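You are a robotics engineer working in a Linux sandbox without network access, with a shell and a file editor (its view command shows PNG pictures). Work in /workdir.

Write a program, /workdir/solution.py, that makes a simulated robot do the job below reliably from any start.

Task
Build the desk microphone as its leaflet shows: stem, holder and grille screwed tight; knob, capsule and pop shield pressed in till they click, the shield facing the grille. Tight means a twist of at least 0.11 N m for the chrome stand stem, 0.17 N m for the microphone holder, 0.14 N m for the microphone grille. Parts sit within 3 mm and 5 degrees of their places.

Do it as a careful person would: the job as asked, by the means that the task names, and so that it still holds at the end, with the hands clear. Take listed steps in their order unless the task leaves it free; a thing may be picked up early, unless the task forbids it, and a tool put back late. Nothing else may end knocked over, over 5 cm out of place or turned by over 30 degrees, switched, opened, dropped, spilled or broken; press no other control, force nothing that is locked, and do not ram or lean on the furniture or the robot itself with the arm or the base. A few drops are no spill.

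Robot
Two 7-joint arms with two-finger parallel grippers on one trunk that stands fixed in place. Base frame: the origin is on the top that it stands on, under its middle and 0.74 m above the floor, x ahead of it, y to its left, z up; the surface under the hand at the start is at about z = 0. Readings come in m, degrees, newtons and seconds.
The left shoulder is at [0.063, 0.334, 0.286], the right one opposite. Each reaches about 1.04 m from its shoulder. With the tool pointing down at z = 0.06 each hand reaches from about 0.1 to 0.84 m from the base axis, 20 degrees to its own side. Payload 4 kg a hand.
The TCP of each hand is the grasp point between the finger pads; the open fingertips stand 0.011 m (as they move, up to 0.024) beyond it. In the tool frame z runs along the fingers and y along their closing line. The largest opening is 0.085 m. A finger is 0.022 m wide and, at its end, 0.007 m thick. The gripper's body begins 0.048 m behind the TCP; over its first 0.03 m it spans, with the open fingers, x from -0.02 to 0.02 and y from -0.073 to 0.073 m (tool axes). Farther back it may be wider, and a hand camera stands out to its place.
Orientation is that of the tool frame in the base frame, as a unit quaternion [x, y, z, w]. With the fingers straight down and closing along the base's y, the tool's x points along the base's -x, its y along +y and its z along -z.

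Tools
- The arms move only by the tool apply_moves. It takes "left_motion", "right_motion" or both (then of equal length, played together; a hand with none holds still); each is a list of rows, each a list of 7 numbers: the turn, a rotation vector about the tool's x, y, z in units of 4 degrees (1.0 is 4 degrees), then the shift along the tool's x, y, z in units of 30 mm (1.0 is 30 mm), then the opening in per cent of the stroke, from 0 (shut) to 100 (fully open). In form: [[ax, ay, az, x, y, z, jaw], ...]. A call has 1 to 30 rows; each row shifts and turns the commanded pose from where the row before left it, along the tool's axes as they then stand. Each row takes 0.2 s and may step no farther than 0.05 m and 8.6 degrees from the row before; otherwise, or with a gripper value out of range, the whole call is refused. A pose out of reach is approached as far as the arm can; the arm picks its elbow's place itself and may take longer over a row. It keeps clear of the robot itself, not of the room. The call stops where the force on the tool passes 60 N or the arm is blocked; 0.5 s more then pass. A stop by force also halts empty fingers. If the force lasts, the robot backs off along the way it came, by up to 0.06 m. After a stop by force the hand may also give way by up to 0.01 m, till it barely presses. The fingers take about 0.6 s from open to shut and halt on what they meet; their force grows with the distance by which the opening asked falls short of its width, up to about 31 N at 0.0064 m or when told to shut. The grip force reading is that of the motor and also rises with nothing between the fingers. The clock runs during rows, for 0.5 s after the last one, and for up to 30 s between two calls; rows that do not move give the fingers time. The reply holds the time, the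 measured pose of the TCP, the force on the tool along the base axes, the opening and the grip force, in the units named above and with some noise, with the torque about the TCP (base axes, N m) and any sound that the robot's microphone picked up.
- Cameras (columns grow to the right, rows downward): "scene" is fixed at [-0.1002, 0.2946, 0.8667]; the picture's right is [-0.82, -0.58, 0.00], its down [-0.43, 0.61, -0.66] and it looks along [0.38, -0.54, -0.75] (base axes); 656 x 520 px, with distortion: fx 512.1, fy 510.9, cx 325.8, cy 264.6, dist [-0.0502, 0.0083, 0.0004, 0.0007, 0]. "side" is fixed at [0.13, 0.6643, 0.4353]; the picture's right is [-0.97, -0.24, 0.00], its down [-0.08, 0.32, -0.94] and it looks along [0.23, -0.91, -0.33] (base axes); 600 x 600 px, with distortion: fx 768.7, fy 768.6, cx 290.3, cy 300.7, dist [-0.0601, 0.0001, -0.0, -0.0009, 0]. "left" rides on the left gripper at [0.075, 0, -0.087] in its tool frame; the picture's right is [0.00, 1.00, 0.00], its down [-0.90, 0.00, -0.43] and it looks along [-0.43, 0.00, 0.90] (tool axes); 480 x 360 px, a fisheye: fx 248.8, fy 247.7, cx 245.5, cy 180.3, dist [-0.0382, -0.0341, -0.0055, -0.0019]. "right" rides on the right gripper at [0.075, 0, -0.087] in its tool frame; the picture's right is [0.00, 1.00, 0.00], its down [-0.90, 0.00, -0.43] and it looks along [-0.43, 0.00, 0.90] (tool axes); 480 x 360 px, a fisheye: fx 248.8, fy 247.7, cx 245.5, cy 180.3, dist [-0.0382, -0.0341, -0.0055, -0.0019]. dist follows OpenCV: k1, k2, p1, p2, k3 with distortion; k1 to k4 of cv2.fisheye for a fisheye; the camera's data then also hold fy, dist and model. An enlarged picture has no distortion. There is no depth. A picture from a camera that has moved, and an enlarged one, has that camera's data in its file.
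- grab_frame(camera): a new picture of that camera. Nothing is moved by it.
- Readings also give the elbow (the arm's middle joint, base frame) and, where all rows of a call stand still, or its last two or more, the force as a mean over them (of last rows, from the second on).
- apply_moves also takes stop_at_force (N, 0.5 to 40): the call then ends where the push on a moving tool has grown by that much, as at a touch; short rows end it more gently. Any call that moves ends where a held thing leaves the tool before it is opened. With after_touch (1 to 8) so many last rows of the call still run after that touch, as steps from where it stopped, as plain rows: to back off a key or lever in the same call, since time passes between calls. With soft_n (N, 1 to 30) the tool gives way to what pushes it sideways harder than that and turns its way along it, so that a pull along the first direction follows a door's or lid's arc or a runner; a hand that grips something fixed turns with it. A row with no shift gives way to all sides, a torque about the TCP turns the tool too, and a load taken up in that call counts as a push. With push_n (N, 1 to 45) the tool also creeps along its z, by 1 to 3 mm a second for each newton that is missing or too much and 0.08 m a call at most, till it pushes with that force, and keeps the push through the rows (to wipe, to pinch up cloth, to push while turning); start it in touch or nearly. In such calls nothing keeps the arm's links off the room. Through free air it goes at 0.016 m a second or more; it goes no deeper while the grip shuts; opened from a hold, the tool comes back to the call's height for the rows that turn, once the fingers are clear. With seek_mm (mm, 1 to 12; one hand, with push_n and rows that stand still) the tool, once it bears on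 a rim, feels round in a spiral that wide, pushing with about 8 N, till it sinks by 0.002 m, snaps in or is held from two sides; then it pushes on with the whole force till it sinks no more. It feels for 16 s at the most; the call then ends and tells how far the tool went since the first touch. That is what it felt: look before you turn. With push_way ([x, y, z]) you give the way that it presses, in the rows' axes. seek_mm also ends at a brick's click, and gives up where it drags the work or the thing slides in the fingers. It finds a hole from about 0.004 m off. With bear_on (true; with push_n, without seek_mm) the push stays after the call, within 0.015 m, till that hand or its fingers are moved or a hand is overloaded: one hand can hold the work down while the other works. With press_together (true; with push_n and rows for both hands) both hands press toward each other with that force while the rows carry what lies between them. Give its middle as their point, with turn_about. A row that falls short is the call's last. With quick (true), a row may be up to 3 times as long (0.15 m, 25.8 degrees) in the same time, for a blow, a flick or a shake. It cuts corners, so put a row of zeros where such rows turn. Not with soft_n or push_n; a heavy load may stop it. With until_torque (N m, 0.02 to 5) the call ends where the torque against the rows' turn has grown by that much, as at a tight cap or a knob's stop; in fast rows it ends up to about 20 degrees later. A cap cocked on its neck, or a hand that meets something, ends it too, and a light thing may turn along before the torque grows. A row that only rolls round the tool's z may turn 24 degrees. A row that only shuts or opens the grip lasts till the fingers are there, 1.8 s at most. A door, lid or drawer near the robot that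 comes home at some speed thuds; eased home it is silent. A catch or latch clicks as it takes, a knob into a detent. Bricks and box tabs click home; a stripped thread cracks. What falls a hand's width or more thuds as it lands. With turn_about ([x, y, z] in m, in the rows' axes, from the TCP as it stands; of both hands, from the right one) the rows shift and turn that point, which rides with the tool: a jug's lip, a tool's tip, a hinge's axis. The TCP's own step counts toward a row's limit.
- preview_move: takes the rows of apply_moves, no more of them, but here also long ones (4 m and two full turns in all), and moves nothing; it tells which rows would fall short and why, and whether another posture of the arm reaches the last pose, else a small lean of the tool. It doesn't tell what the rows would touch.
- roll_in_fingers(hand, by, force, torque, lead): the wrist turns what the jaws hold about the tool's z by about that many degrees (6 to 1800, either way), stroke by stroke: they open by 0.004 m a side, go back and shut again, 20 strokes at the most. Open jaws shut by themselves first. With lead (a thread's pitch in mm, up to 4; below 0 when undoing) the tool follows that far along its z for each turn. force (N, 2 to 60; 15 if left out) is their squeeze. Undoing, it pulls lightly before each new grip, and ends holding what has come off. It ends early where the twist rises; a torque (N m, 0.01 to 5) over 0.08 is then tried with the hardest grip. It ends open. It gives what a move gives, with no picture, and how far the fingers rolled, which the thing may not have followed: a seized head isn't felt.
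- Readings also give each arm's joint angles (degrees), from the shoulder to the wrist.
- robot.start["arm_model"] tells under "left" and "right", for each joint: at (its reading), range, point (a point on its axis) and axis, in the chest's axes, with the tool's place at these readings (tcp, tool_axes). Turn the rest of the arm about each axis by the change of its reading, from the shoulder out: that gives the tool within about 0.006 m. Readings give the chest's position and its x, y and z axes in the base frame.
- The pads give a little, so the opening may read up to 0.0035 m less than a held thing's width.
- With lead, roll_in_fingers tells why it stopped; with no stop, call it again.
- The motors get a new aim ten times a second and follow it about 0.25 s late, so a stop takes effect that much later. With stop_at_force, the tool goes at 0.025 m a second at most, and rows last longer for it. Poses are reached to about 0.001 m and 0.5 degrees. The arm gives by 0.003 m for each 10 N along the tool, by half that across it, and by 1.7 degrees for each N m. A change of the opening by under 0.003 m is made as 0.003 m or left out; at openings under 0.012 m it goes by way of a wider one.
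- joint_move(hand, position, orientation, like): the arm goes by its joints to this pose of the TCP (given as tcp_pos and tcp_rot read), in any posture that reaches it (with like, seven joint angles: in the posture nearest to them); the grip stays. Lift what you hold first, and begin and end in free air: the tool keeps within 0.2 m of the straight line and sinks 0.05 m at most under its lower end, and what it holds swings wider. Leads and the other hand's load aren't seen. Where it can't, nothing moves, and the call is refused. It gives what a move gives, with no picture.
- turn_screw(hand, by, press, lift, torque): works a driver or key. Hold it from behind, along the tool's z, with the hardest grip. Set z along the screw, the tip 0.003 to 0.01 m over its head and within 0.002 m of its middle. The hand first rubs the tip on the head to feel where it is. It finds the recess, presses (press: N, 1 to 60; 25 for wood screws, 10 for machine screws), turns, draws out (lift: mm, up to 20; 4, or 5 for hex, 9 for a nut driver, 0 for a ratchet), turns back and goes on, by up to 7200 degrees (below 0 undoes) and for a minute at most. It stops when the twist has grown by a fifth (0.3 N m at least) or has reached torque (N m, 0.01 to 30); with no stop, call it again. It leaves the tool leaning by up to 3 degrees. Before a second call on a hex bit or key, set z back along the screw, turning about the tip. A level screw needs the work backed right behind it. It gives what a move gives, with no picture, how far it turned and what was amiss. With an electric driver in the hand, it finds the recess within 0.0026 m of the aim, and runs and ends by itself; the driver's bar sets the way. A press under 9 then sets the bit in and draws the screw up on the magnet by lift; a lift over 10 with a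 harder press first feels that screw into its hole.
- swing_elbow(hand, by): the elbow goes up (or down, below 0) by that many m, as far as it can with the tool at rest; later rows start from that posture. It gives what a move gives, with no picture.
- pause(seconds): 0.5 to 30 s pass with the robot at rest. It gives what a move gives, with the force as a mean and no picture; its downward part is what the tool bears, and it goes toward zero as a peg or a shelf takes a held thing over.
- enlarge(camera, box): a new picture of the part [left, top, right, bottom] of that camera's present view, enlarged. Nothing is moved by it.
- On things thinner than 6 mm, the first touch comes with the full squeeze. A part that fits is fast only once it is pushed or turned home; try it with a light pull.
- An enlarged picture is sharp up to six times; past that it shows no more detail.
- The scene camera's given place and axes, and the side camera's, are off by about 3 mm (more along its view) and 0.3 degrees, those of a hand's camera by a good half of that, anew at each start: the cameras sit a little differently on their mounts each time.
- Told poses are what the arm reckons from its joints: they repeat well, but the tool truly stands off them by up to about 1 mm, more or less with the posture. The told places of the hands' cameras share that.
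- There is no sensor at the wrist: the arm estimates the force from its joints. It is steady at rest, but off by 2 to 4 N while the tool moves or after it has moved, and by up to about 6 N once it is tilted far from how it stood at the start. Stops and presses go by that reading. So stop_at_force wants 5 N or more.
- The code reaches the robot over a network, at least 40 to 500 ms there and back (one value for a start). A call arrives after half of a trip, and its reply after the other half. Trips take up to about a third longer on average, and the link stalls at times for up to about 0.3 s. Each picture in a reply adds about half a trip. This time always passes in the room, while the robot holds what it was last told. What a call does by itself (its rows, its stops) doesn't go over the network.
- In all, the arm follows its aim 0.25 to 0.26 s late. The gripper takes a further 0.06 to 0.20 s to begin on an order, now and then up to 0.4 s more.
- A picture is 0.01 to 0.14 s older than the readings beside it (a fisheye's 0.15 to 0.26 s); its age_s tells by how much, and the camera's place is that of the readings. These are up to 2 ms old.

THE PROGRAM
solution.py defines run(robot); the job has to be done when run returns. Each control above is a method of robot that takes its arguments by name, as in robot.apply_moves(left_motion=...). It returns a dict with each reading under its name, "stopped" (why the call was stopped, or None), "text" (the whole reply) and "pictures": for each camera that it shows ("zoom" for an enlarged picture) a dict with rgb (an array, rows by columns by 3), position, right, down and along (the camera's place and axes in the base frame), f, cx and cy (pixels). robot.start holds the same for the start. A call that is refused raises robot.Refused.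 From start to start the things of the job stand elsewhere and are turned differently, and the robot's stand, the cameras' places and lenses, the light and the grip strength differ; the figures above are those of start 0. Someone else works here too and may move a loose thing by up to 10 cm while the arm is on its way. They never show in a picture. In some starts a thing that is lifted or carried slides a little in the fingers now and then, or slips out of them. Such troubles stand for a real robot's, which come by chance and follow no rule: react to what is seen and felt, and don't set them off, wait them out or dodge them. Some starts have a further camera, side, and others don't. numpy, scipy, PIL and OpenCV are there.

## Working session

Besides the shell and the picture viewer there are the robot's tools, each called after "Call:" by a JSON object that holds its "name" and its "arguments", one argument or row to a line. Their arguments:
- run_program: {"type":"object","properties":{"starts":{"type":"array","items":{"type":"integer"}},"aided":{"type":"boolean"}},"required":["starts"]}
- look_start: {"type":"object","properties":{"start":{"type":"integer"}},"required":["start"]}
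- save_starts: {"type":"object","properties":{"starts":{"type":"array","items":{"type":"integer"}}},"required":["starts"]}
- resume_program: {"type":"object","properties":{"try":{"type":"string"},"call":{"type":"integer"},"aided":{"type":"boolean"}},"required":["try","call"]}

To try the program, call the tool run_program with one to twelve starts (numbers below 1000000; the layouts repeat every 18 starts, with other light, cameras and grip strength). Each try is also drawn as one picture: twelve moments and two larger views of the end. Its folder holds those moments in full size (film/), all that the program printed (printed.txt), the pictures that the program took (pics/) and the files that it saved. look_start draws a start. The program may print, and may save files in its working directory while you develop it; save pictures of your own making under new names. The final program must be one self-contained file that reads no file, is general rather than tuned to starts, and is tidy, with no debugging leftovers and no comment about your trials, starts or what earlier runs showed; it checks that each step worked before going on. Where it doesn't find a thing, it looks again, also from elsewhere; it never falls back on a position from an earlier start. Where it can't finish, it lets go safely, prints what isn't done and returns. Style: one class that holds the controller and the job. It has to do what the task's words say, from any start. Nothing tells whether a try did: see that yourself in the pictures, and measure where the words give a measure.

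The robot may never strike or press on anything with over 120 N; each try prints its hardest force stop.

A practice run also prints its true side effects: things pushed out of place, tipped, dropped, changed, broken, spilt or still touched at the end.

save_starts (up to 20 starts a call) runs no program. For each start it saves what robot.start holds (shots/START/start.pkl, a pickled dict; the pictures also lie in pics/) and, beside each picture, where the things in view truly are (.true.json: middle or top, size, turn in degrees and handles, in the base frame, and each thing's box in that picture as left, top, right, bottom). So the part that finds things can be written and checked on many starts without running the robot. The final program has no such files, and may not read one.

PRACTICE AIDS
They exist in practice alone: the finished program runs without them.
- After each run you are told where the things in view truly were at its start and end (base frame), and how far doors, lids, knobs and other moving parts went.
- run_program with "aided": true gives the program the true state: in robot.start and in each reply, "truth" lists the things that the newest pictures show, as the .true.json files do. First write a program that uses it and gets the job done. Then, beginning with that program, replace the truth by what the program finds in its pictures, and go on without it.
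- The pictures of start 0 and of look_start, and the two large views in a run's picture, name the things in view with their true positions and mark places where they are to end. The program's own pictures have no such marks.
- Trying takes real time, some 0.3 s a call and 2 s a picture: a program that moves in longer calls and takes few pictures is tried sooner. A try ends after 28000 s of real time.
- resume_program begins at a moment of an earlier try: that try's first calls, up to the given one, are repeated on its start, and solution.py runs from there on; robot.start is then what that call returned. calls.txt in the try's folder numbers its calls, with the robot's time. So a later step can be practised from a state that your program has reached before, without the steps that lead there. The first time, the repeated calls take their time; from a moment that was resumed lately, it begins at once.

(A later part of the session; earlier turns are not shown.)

```bash
cd /workdir && cat src/a_geometry.py src/b_arm.py src/c_parts.py
```

```text
"""Builds the desk microphone in the order of its leaflet.

Lengths are in metres and angles in degrees unless a name says otherwise. A pose is a 4 x 4 matrix in
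the robot's base frame. A part's own frame has its origin in the middle of its foot and z along its axis.
"""
from itertools import cycle, product
from operator import itemgetter
from types import SimpleNamespace

import cv2
import numpy as np
from numpy.lib.stride_tricks import sliding_window_view
from scipy.spatial import cKDTree
from scipy.spatial.transform import Rotation

HANDS = ("left", "right")
UP = np.array([0.0, 0.0, 1.0])
CIRCLE = np.array([(np.cos(a), np.sin(a), 0.0) for a in np.arange(16) * np.pi / 8])
score = itemgetter(0)


# ---------------------------------------------------------------- geometry

def unit(vector):
    vector = np.asarray(vector, float)
    return vector / np.maximum(np.linalg.norm(vector, axis=-1, keepdims=True), 1e-12)


def pose(position=(0, 0, 0), rotation=np.eye(3)):
    matrix = np.eye(4)
    matrix[:3, :3], matrix[:3, 3] = rotation, position
    return matrix


def twist_pose(twist):
    """The pose for three shifts and a rotation vector in radians."""
    return pose(twist[:3], Rotation.from_rotvec(twist[3:]).as_matrix())


def inverse(matrix):
    return np.linalg.inv(matrix)


def transform(matrix, points):
    return np.asarray(points, float) @ matrix[:3, :3].T + matrix[:3, 3]


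def shifted(matrix, shift):
    return pose(matrix[:3, 3] + shift, matrix[:3, :3])


def turn(axis, degrees):
    return Rotation.from_rotvec(unit(axis) * np.radians(degrees)).as_matrix()


def heading(degrees):
    return np.array([np.cos(np.radians(degrees)), np.sin(np.radians(degrees)), 0.0])


def azimuth(vector):
    return float(np.degrees(np.arctan2(vector[1], vector[0])))


def angle_between(first, second):
    return float(np.degrees(np.arccos(np.clip(unit(first) @ unit(second), -1, 1))))


def frame(z_axis, x_hint=(1.0, 0.013, 0.007)):
    """The rotation with this z axis whose x axis lies nearest to the hint."""
    z_axis = unit(z_axis)
    y_axis = unit(np.cross(z_axis, x_hint))
    return np.column_stack([np.cross(y_axis, z_axis), y_axis, z_axis])


def pointing_down(camera_azimuth):
    return frame(-UP, heading(camera_azimuth))


def blend(start, end, share):
    swing = Rotation.from_matrix(start[:3, :3].T @ end[:3, :3]).as_rotvec()
    return pose(start[:3, 3] + share * (end[:3, 3] - start[:3, 3]),
                start[:3, :3] @ Rotation.from_rotvec(share * swing).as_matrix())


def gap(start, end):
    """The distance and the angle between two poses."""
    swing = Rotation.from_matrix(start[:3, :3].T @ end[:3, :3]).magnitude()
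    return float(np.linalg.norm(end[:3, 3] - start[:3, 3])), float(np.degrees(swing))


def cylinder(start, end, radius):
    """A solid cylinder: its signed distance function and points that enclose it."""
    start, end = np.asarray(start, float), np.asarray(end, float)
    middle, axis, half = (start + end) / 2, unit(end - start), np.linalg.norm(end - start) / 2

    def distance(points):
        offset = points - middle
        along = offset @ axis
        radial = np.sqrt(np.maximum(np.einsum("...i,...i", offset, offset) - along ** 2, 0)) - radius
        axial = np.abs(along) - half
        return np.minimum(np.maximum(radial, axial), 0) + np.hypot(np.maximum(radial, 0), np.maximum(axial, 0))
    rim = 1.02 * radius * CIRCLE @ frame(axis).T
    return SimpleNamespace(distance=distance, corners=np.vstack([start + rim, end + rim]))


def box(place, low, high):
    """A solid box between two corners in the frame of a pose."""
    middle, half = np.add(low, high) / 2, np.subtract(high, low) / 2

    def distance(points):
        excess = np.abs((points - place[:3, 3]) @ place[:3, :3] - middle) - half
        x, y, z = np.moveaxis(excess, -1, 0)
        outside = np.maximum(excess, 0)
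        return np.minimum(np.maximum(np.maximum(x, y), z), 0) + np.sqrt(np.einsum("...i,...i", outside, outside))
    return SimpleNamespace(distance=distance, corners=transform(place, list(product(*zip(low, high)))))


def heap(points, height):
    """A solid that rises to this height over the points."""
    tree = cKDTree(points[:, :2])

    def distance(queries):
        aside = tree.query(queries[..., :2])[0]
        return np.maximum(queries[..., 2] - height, aside - 0.015)
    return SimpleNamespace(distance=distance, corners=points)


def clearance(centres, radii, solids):
    """The least room between sets of spheres and the solids, one value for each set and 0.06 at most."""
    room = np.full(centres.shape[:-2], 0.06)
    middles = centres.mean(-2)
    extents = (np.linalg.norm(centres - middles[..., None, :], axis=-1) + radii).max(-1)
    for solid in solids:
        near = solid.distance(middles) - extents < room
        if near.any():
            room[near] = np.minimum(room[near], (solid.distance(centres[near]) - radii).min(-1))
    return room

# ---------------------------------------------------------------- arm and hand

CAMERA_MOUNT = pose([0.075, 0, -0.087], np.array([[0, 1, 0], [-0.9026, 0, -0.4305], [-0.4305, 0, 0.9026]]).T)
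FULL_OPENING = 0.085
PAD_HALF_WIDTH, PAD_LENGTH = 0.011, 0.0375
ELBOW_SWINGS = (0, 35, -35, 70, -70)


def fingertip(opening):
    """How far the fingertips stand beyond the TCP at this opening."""
    return float(np.interp(opening, [0, 0.01, 0.022, 0.045, 0.06, 0.075, 0.085],
                           [0.0239, 0.0242, 0.0239, 0.0218, 0.0189, 0.0146, 0.0109]))


def finger_spheres(opening):
    """Rows of x, y, z and radius that cover both fingers in the tool frame."""
    half, tip = opening / 2, fingertip(opening)
    rows = [(x, half + 0.0035, tip - 0.0035 - 0.0075 * k, 0.0035) for x in (-0.0075, 0, 0.0075) for k in range(5)]
    rows += [(x, half + y, tip, 0.0) for x in (-PAD_HALF_WIDTH, PAD_HALF_WIDTH) for y in (0, 0.007)]
    rows += [(x, half + 0.0085, tip - 0.01 - 0.009 * k, 0.005) for x in (-0.003, 0.003) for k in range(4)]
    knuckle = np.array([0.055 + 0.12 * opening, -0.061 - 0.27 * opening])
    for share in np.linspace(0, 1, 4):
        outer = knuckle + share * (np.array([half + 0.023, tip - 0.046]) - knuckle)
        inner = (1 - share) * np.array([0.0127, -0.078]) + share * np.array([half + 0.007, tip - 0.044])
        rows += [(x, *outer, 0.009) for x in (-0.007, 0.007)] + [(x, *inner, 0.006) for x in (-0.014, 0, 0.014)]
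    rows = np.array(rows)
    return np.vstack([rows, rows * [1, -1, 1, 1]])


def palm_spheres():
    """Rows of x, y, z and radius that cover the gripper's body, the cameras and the wrist."""
    rows = [(0, 0, -0.068, 0.02), (0.082, 0, -0.102, 0.022), (0.055, 0, -0.115, 0.012), (0, 0, -0.31, 0.058)]
    rows += [(0, y, -0.085, 0.022) for y in (-0.022, 0.022)]
    rows += [(0.06, y, -0.148, 0.022) for y in (-0.03, 0, 0.03)]
    rows += [(-0.042, y, z, 0.018) for y in (-0.008, 0.008) for z in (-0.089, -0.107)]
    rows += [(0.022 * np.cos(a), 0.022 * np.sin(a), -0.11, 0.018) for a in np.radians(np.arange(0, 360, 45))]
    rows += [(0, 0, z, 0.044) for z in np.arange(-0.135, -0.3, -0.03)]
    return np.array(rows)


PALM = palm_spheres()


def hand_spheres(*openings):
    return np.vstack([PALM] + [finger_spheres(opening) for opening in openings])


def carried_by(tools, spheres):
    """The spheres' centres at each of the tool poses."""
    return spheres[:, :3] @ np.swapaxes(tools[..., :3, :3], -1, -2) + tools[..., None, :3, 3]


def arm_chain(model, chest):
    """The joints of one arm in the base frame."""
    limits = np.array(model["range"], float)
    return SimpleNamespace(
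        at=np.array(model["at"], float), low=limits[:, 0], high=limits[:, 1],
        point=transform(chest, model["point"]), axis=unit(model["axis"]) @ chest[:3, :3].T,
        tool=chest @ pose(model["tcp"], Rotation.from_matrix(np.array(model["tool_axes"]).T).as_matrix()))


def forward(arm, joints):
    """The tool poses, joint points and joint axes for rows of joint angles."""
    count = len(joints)
    rotation, shift = np.tile(np.eye(3), (count, 1, 1)), np.zeros((count, 3))
    points, axes = np.empty((count, 7, 3)), np.empty((count, 7, 3))
    for j in range(7):
        points[:, j], axes[:, j] = rotation @ arm.point[j] + shift, rotation @ arm.axis[j]
        angle = np.radians(joints[:, j] - arm.at[j])[:, None, None]
        skew = np.cross(np.eye(3), arm.axis[j])
        rotation = rotation @ (np.eye(3) + np.sin(angle) * skew + (1 - np.cos(angle)) * (skew @ skew))
        shift = points[:, j] - rotation @ arm.point[j]
    tools = np.tile(np.eye(4), (count, 1, 1))
    tools[:, :3, :3], tools[:, :3, 3] = rotation @ arm.tool[:3, :3], rotation @ arm.tool[:3, 3] + shift
    return tools, points, axes


def wrapped(degrees):
    return (np.asarray(degrees) + 180) % 360 - 180


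def solve_joints(arm, targets, seeds, rounds=12):
    """Joint angles that reach the targets with the seeds' elbow swing, and whether they do."""
    joints = np.array(seeds, float)
    for _ in range(rounds):
        tools, points, axes = forward(arm, joints)
        swing = Rotation.from_matrix(targets[:, :3, :3] @ np.swapaxes(tools[:, :3, :3], 1, 2)).as_rotvec()
        error = np.hstack([targets[:, :3, 3] - tools[:, :3, 3], 0.3 * swing])
        jacobian = np.concatenate([np.cross(axes, tools[:, None, :3, 3] - points), 0.3 * axes], 2)
        jacobian[:, 2] = 0
        normal = np.swapaxes(jacobian, 1, 2) @ jacobian + 1e-4 * np.eye(6)
        step = np.degrees(jacobian @ np.linalg.solve(normal, error[..., None]))[..., 0]
        joints += step / np.maximum(np.abs(step).max(1, keepdims=True) / 30, 1)
    return joints, np.linalg.norm(error, axis=1) < 0.001


def postures(arm, targets):
    """For each target the postures with the elbow up: joint angles and whether they reach it."""
    seeds = np.array([[0, 20, swing, 90, 0, 70, 0] for swing in ELBOW_SWINGS], float)
    _, points, _ = forward(arm, seeds)
    wrists = targets[:, :3, 3] - 0.31 * targets[:, :3, 2] - arm.point[0]
    resting = points[:, 5] - arm.point[0]
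    facing = np.arctan2(wrists[:, 1], wrists[:, 0])[:, None] - np.arctan2(resting[:, 1], resting[:, 0])
    seeds = np.tile(seeds, (len(targets), 1, 1))
    seeds[..., 0] = wrapped(np.degrees(facing)) * np.sign(arm.axis[0, 2])
    repeated = np.repeat(targets, len(ELBOW_SWINGS), 0)
    plain, reached = solve_joints(arm, repeated, seeds.reshape(-1, 7), 22)
    flipped, reached_flipped = solve_joints(arm, repeated, plain * [1, 1, 1, 1, 1, -1, 1] + [0, 0, 0, 0, 180, 0, 180], 6)
    shape = (len(targets), len(ELBOW_SWINGS))
    return (wrapped(np.concatenate([plain.reshape(*shape, 7), flipped.reshape(*shape, 7)], 1)),
            np.concatenate([reached.reshape(shape), reached_flipped.reshape(shape)], 1))


def strain(arm, joints):
    """How awkward postures are: near a joint's limit, a straight wrist or a low elbow; infinite if out of range."""
    spare = np.minimum(joints - arm.low, arm.high - joints)
    comfortable = np.array([40, 25, 40, 10, 40, 15, 45])
    cost = 2 * (np.clip(1 - spare / comfortable, 0, 1) ** 2).sum(-1) + (joints[..., 2] / 70) ** 2
    cost += 2 * np.clip(1 - np.abs(joints[..., 5]) / 25, 0, 1) ** 2 + 2 * np.clip(1 - joints[..., 3] / 30, 0, 1) ** 2
    return np.where((spare > [5, 5, 5, 2, 8, 4, 8]).all(-1), cost, np.inf)


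def between(corners):
    """Rows of joint angles in small steps from each posture to the next."""
    return np.vstack([np.linspace(a, b, int(np.abs(b - a).max() / 3) + 2) for a, b in zip(corners, corners[1:])])


def straightened(arm, first, last):
    """Postures from one to another that keep the tool on the straight line, if the arm can do that."""
    seeds = np.linspace(first, last, int(np.abs(last - first).max() / 30) + 2)
    tools = forward(arm, seeds)[0]
    tools[:, :3, 3] = np.linspace(tools[0, :3, 3], tools[-1, :3, 3], len(seeds))
    joints, reached = solve_joints(arm, tools, seeds)
    sound = reached.all() and np.isfinite(strain(arm, joints[1:-1])).all() and np.abs(np.diff(joints, axis=0)).max() < 55
    return joints if sound else (first, last)


def crossings(arm, firsts, lasts, straight):
    """Ways by the joints from one of the first postures to its last one, plain ones first: which, and the corners."""
    for k, ends in enumerate(zip(firsts, lasts)):
        if straight:
            yield k, straightened(arm, *ends)
        yield k, ends
    highest = list(range(len(firsts)))[::-1][:3]
    for k in highest:
        first, last = firsts[k], lasts[k]
        for shoulder, elbow in ((-15, 0), (-25, 15), (-10, -15), (10, -35)):
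            yield k, (first, (first + last) / 2 + [0, shoulder, 0, elbow, 0, 0, 0], last)
        yield k, (first, *(np.array([end[0], 5, 0, 85, 0, 90, end[6]]) for end in (first, last)), last)
    swerves = np.random.default_rng(0).normal([0, -12, 0, 8, 0, 0, 0], [20, 18, 20, 25, 35, 35, 35], (90, 7))
    for swerve, k in zip(swerves[np.argsort(np.abs(swerves).sum(1))], cycle(highest)):
        corner = (firsts[k] + lasts[k]) / 2 + swerve
        if np.isfinite(strain(arm, corner)):
            yield k, (firsts[k], corner, lasts[k])


def passable(room):
    """Whether there is room enough along a way, but for getting out of a tight start and into a tight end."""
    gained = np.minimum(np.maximum.accumulate(room), np.maximum.accumulate(room[::-1])[::-1])
    return (room > np.minimum(0.012, gained - 0.002)).all()


def limb_spheres(points):
    """Centres and radii of spheres along the upper arm and the forearm."""
    shares = np.linspace(0, 1, 7)[:, None]
    upper = points[..., 1:2, :] + shares[3:] * (points[..., 3:4, :] - points[..., 1:2, :])
    lower = points[..., 3:4, :] + shares[1:] * (points[..., 5:6, :] - points[..., 3:4, :])
    centres = np.concatenate([upper, lower], -2)
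    return centres, np.full(centres.shape[-2], 0.058)



# ---------------------------------------------------------------- the things

def lathe(*profile, painted=(), mirrors=()):
    """A solid of revolution from (radius, height) corners in mm, listed from its foot round the outside.

    Painted rims are edges of colour alone. Mirrors are polished stretches, as radius, foot and top.
    """
    profile = np.array(profile, float) / 1000
    radius, height = profile.max(0)
    solid = np.zeros((int(height / 1e-4) + 3, int(radius / 1e-4) + 8), np.uint8)
    mirrored = np.where(profile[:, :1] == 0, profile - [5e-4, 0], profile)
    cv2.fillPoly(solid, [np.round((mirrored / 1e-4 + [5, 1]) * 16).astype(np.int32)], 1, shift=4)
    solid = cv2.erode(solid, np.ones((3, 3), np.uint8), borderValue=0)[1:, 5:]
    solid[:, :2] = solid[:, 2:3]
    before, after = unit(profile - np.roll(profile, 1, 0)), unit(np.roll(profile, -1, 0) - profile)
    rims = np.column_stack([profile, before, after])[profile[:, 0] > 0]
    rims = np.vstack([rims] + [[r / 1000, z / 1000, 1, 0, 0, 1] for r, z in painted])
    return SimpleNamespace(profile=profile, radius=radius, height=height, solid=solid.astype(bool), rims=rims,
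                           mirrors=np.reshape(mirrors, (-1, 3)) / 1000)


def rounded(radius, height, fillet):
    """The corners of a rounded upper edge."""
    return [(radius - fillet * (1 - np.cos(a)), height - fillet * (1 - np.sin(a)))
            for a in np.radians(np.linspace(0, 90, 6))]


def loop(*corners):
    return [(corners[k - 1], corners[k]) for k in range(len(corners))]


def rectangle(half_x, half_y, z):
    return loop((-half_x, -half_y, z), (half_x, -half_y, z), (half_x, half_y, z), (-half_x, half_y, z))


def bulk(shape, count=60):
    """Points spread evenly through a solid of revolution."""
    rows, columns = np.nonzero(shape.solid)
    volume = np.cumsum(columns + 0.5)
    chosen = np.searchsorted(volume, (np.arange(count) + 0.5) / count * volume[-1])
    angles = np.radians(137.5) * np.arange(count)
    return 1e-4 * np.column_stack([columns[chosen] * np.cos(angles), columns[chosen] * np.sin(angles), rows[chosen]])


def model(colour, lathes=(), lines=(), middle=None, inside=None, coloured=0.67):
    """How a thing looks: edges from solids of revolution, each at a pose, and from straight lines, and its colour.

    The colour is looked for at the inside points; coloured is the share of them that show it from any side.
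    """
    lathes = [(shape, pose()) if hasattr(shape, "profile") else shape for shape in lathes]
    middle = np.array([0, 0, lathes[0][0].height / 2] if middle is None else middle, float)
    inside = transform(lathes[0][1], bulk(lathes[0][0])) if inside is None else np.array(inside, float)
    corners = [transform(offset, [(r, 0, z) for r, z in shape.profile]) for shape, offset in lathes] + list(lines)
    return SimpleNamespace(colour=colour, lathes=lathes, lines=list(lines), middle=middle, inside=inside, coloured=coloured,
                           size=float(np.linalg.norm(np.vstack(corners) - middle, axis=1).max()))


SHAPES = {
    "ring": lathe((21.55, 1), (22.5, 0), (27.9, 0), (27.9, 10.8), (27, 11.7), (21.55, 11.7)),
    "body": lathe((0, 0), (19.8, 0), (20.9, 1.1), (20.9, 85), (16.75, 85), (16.75, 92), (15.8, 93), (5.7, 93),
                  (4.3, 91.2), (4.3, 83), (0, 83), painted=[(20.9, 78), (20.9, 81)]),
    "knob": lathe((0, 11), (3.2, 11), (3.2, 1.4), (4.5, 0), (11, 0), (11, 16), (10, 17), (0, 17)),
    "capsule": lathe((0, 0), (2.8, 0), (3.9, 1.3), (3.9, 8), (11.1, 8), (11.1, 12), (12.2, 12), (12.2, 26.3),
                     (11.5, 27), (0, 27), painted=[(9.9, 27.3)]),
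    "holder": lathe((0, 11), (4.9, 11), (4.9, 1.4), (6.2, 0), (13.9, 0), (13.9, 6), (25.4, 13), (25.4, 46),
                    (23.1, 46), (21.25, 44), (21.25, 16), (0, 16)),
    "grille": lathe((0, 48), (17.3, 38), (17.3, 1), (18.3, 0), (21.1, 0), (21.1, 10.1), (20.3, 10.1), (20.3, 37),
                    (19.6, 41), (17.6, 44.8), (14, 48.2), (8, 51), (0, 52)),
    "stem": lathe((0, 13), (4.9, 13), (4.9, 1.4), (6.2, 0), (10.5, 0), (10.5, 16), (9, 18.2), (9, 55), (4.75, 55),
                  (4.75, 62.7), (3.9, 64), (0, 64), mirrors=[(10.5, 0, 16), (9, 18.2, 55)]),
}
COLOURS = dict(ring="orange", body="teal", knob="orange", capsule="gold", holder="black", grille="metal", stem="metal")
MODELS = {name: model(COLOURS[name], [shape]) for name, shape in SHAPES.items()}
MODELS["body"] = model("teal", [SHAPES["body"]], inside=bulk(SHAPES["body"])[:40], coloured=0.35)

BOARD_TOP, BASE_TOP, DISC_AT = 0.012, 0.02, 0.198
STUD_AT, SHAFT_AT, SOCKET_AT = np.array([[0, 0, BASE_TOP], [-0.04, -0.052, BASE_TOP], [-0.062, 0, BASE_TOP]])
BASE_ON_BOARD, STAND_AT = np.array([[0.015, 0, BOARD_TOP], [0.055, -0.235, BOARD_TOP]])

# For each part, in the order of the leaflet: where its foot ends up on the base, how far over that seat it first meets
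# the rim of what takes it, how far over it its thread or catch then bears it, and what shows best where the seat is.
SEATS = {name: SimpleNamespace(at=at + rise / 1000 * UP, entry=entry / 1000, catch=catch / 1000, on=on)
         for name, at, rise, entry, catch, on in [
             ("knob", SHAFT_AT, 2.5, 8.5, 2, "base"), ("stem", STUD_AT, 0, 12, 5, "base"),
             ("holder", STUD_AT, 55, 9, 4.5, "base"), ("body", STUD_AT, 71, 30, 0.5, "holder"),
             ("ring", STUD_AT, 101, 55, 0.5, "body"), ("capsule", STUD_AT, 156, 8, 2, "body"),
             ("grille", STUD_AT, 156, 8, 4.5, "body"), ("shield", SOCKET_AT, -13, 13, 8, "base")]}
TIGHT = dict(stem=0.11, holder=0.17, grille=0.14)
CLICKING = ("knob", "capsule", "shield")
PITCH_MM = 2.0
LEAFLET_SLOPE = pose(rotation=turn((0, 1, 0), 30))
MODELS["base"] = model("black", [
    lathe((0, 0), (79.9, 0), *rounded(79.9, 20, 4), (0, 20)),
    (lathe((0, 0), (4.75, 0), (4.75, 8), (4.5, 10.5), (4, 12), (0, 12)), pose(STUD_AT)),
    (lathe((0, 2), (3, 2), (3, 10.2), (2.2, 11), (0, 11)), pose(SHAFT_AT)),
    (lathe((0, 0), (4.3, 0), (4.3, 0.01), (0, 0.01)), pose(SOCKET_AT - 0.0015 * UP))], middle=STUD_AT)
DISC = lathe((0, 2.9), (30.9, 2.9), (30.9, 0), (35.9, 0), (35.9, 6), (30.9, 6), (30.9, 3.1), (0, 3.1))
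COLLAR = [(6, 13.5), (7.4, 15), *rounded(7.4, 50, 2)]
MODELS["shield"] = model("black", [(DISC, pose((-0.003, 0, DISC_AT), frame((1, 0, 0), UP))),
                                   lathe((0, 13.5), *COLLAR, (3.4, 50), (3.4, 162), (0, 162))], middle=(0, 0, 0.117))
MODELS["collar"] = model("black", [lathe((0, 0), (2.8, 0), (3.9, 1.3), (3.9, 13.5), *COLLAR, (0, 50))], middle=(0, 0, 0.032))
MODELS["disc"] = model("black", [DISC], inside=0.025 * CIRCLE + 0.003 * UP)
MODELS["board"] = model("grey", lines=rectangle(0.11, 0.295, BOARD_TOP) + rectangle(0.115, 0.3, BOARD_TOP),
                        middle=(0, 0, 0), inside=[(x, y, BOARD_TOP) for x in (-0.1, 0.1) for y in np.linspace(-0.28, 0.28, 9)])
MODELS["leaflet"] = model("unwooden", lines=[transform(LEAFLET_SLOPE, line) for line in loop(
    (0, -0.21, 0), (0, 0.21, 0), (0, 0.21, 0.3), (0, -0.21, 0.3))], middle=(0, 0, 0), inside=transform(
    LEAFLET_SLOPE, [(0, y, z) for y in np.linspace(-0.205, 0.205, 9) for z in (0.005, 0.05, 0.1, 0.15)]))


def middle_of(name, place):
    return transform(place, MODELS[name].middle)


def depth_below(name, rotation):
    """How far a part's lowest point lies under its middle when it is turned like this."""
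    depths = []
    for shape, offset in MODELS[name].lathes:
        axis, origin = rotation @ offset[:3, 2], rotation @ (offset[:3, 3] - MODELS[name].middle)
        depths.append((shape.profile @ [np.hypot(*axis[:2]), -axis[2]]).max() - origin[2])
    return float(max(depths))


def resting(name, rotation, spot):
    """The pose of a part that is turned like this and has its lowest point at the spot's height."""
    return pose(spot + depth_below(name, rotation) * UP - rotation @ MODELS[name].middle, rotation)


def slices(name):
    """Foot, top and radius of each of the cylinders that make up a part."""
    starts, ends = SHAPES[name].profile, np.roll(SHAPES[name].profile, -1, 0)
    return [(a[1], b[1], max(a[0], b[0])) for a, b in zip(starts, ends) if b[1] > a[1] and a[0] + b[0] > 0]


def part_spheres(name, place):
    """Rows of x, y, z and radius that cover the outside of a part."""
    if name == "shield":
        rows = [(0, 0, z, 0.0075 if 0.014 < z < 0.05 else 0.004) for z in np.arange(0.004, 0.165, 0.006)]
        rows += [(0, 0.031 * c, DISC_AT + 0.031 * s, 0.006) for c, s, _ in CIRCLE]
    else:
        shape = SHAPES[name]
        rows = [(*((max(r for low, high, r in slices(name) if low <= z <= high) - 0.002) * way + z * UP), 0.002)
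                for z in np.linspace(0.002, shape.height - 0.002, int(shape.height / 0.012) + 2) for way in CIRCLE]
    rows = np.array(rows)
    return np.column_stack([transform(place, rows[:, :3]), rows[:, 3]])


def solids(name, place):
    """Solids that cover a thing."""
    def upright(foot, top, radius, x=0.0, y=0.0):
        return cylinder(*transform(place, [(x, y, foot), (x, y, top)]), radius)

    if name == "board":
        return [box(place, (-0.115, -0.3, 0), (0.115, 0.3, BOARD_TOP)), upright(0, 0.022, 0.005, -0.06, 0.145),
                box(place, (-0.08, -0.145, 0), (-0.06, -0.125, 0.022)), box(place, STAND_AT - 0.012, STAND_AT + 0.0135)]
    if name == "base":
        return [upright(0, BASE_TOP, 0.08), upright(0, 0.032, 0.005), upright(0, 0.032, 0.005, *SHAFT_AT[:2])]
    if name == "leaflet":
        return [box(place @ LEAFLET_SLOPE, (0, -0.21, 0), (0.1, 0.21, 0.306)),
                box(place, (0.06, -0.21, 0), (0.2, 0.21, 0.1))]
    if name == "wall":
        return [box(place, (0, -2, 0), (1, 2, 2))]
    if name == "shield":
        return [upright(0, 0.17, 0.0075), cylinder(*transform(place, [(-0.007, 0, DISC_AT), (0.007, 0, DISC_AT)]), 0.04)]
    return [upright(0, SHAPES[name].height, SHAPES[name].radius)]
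```

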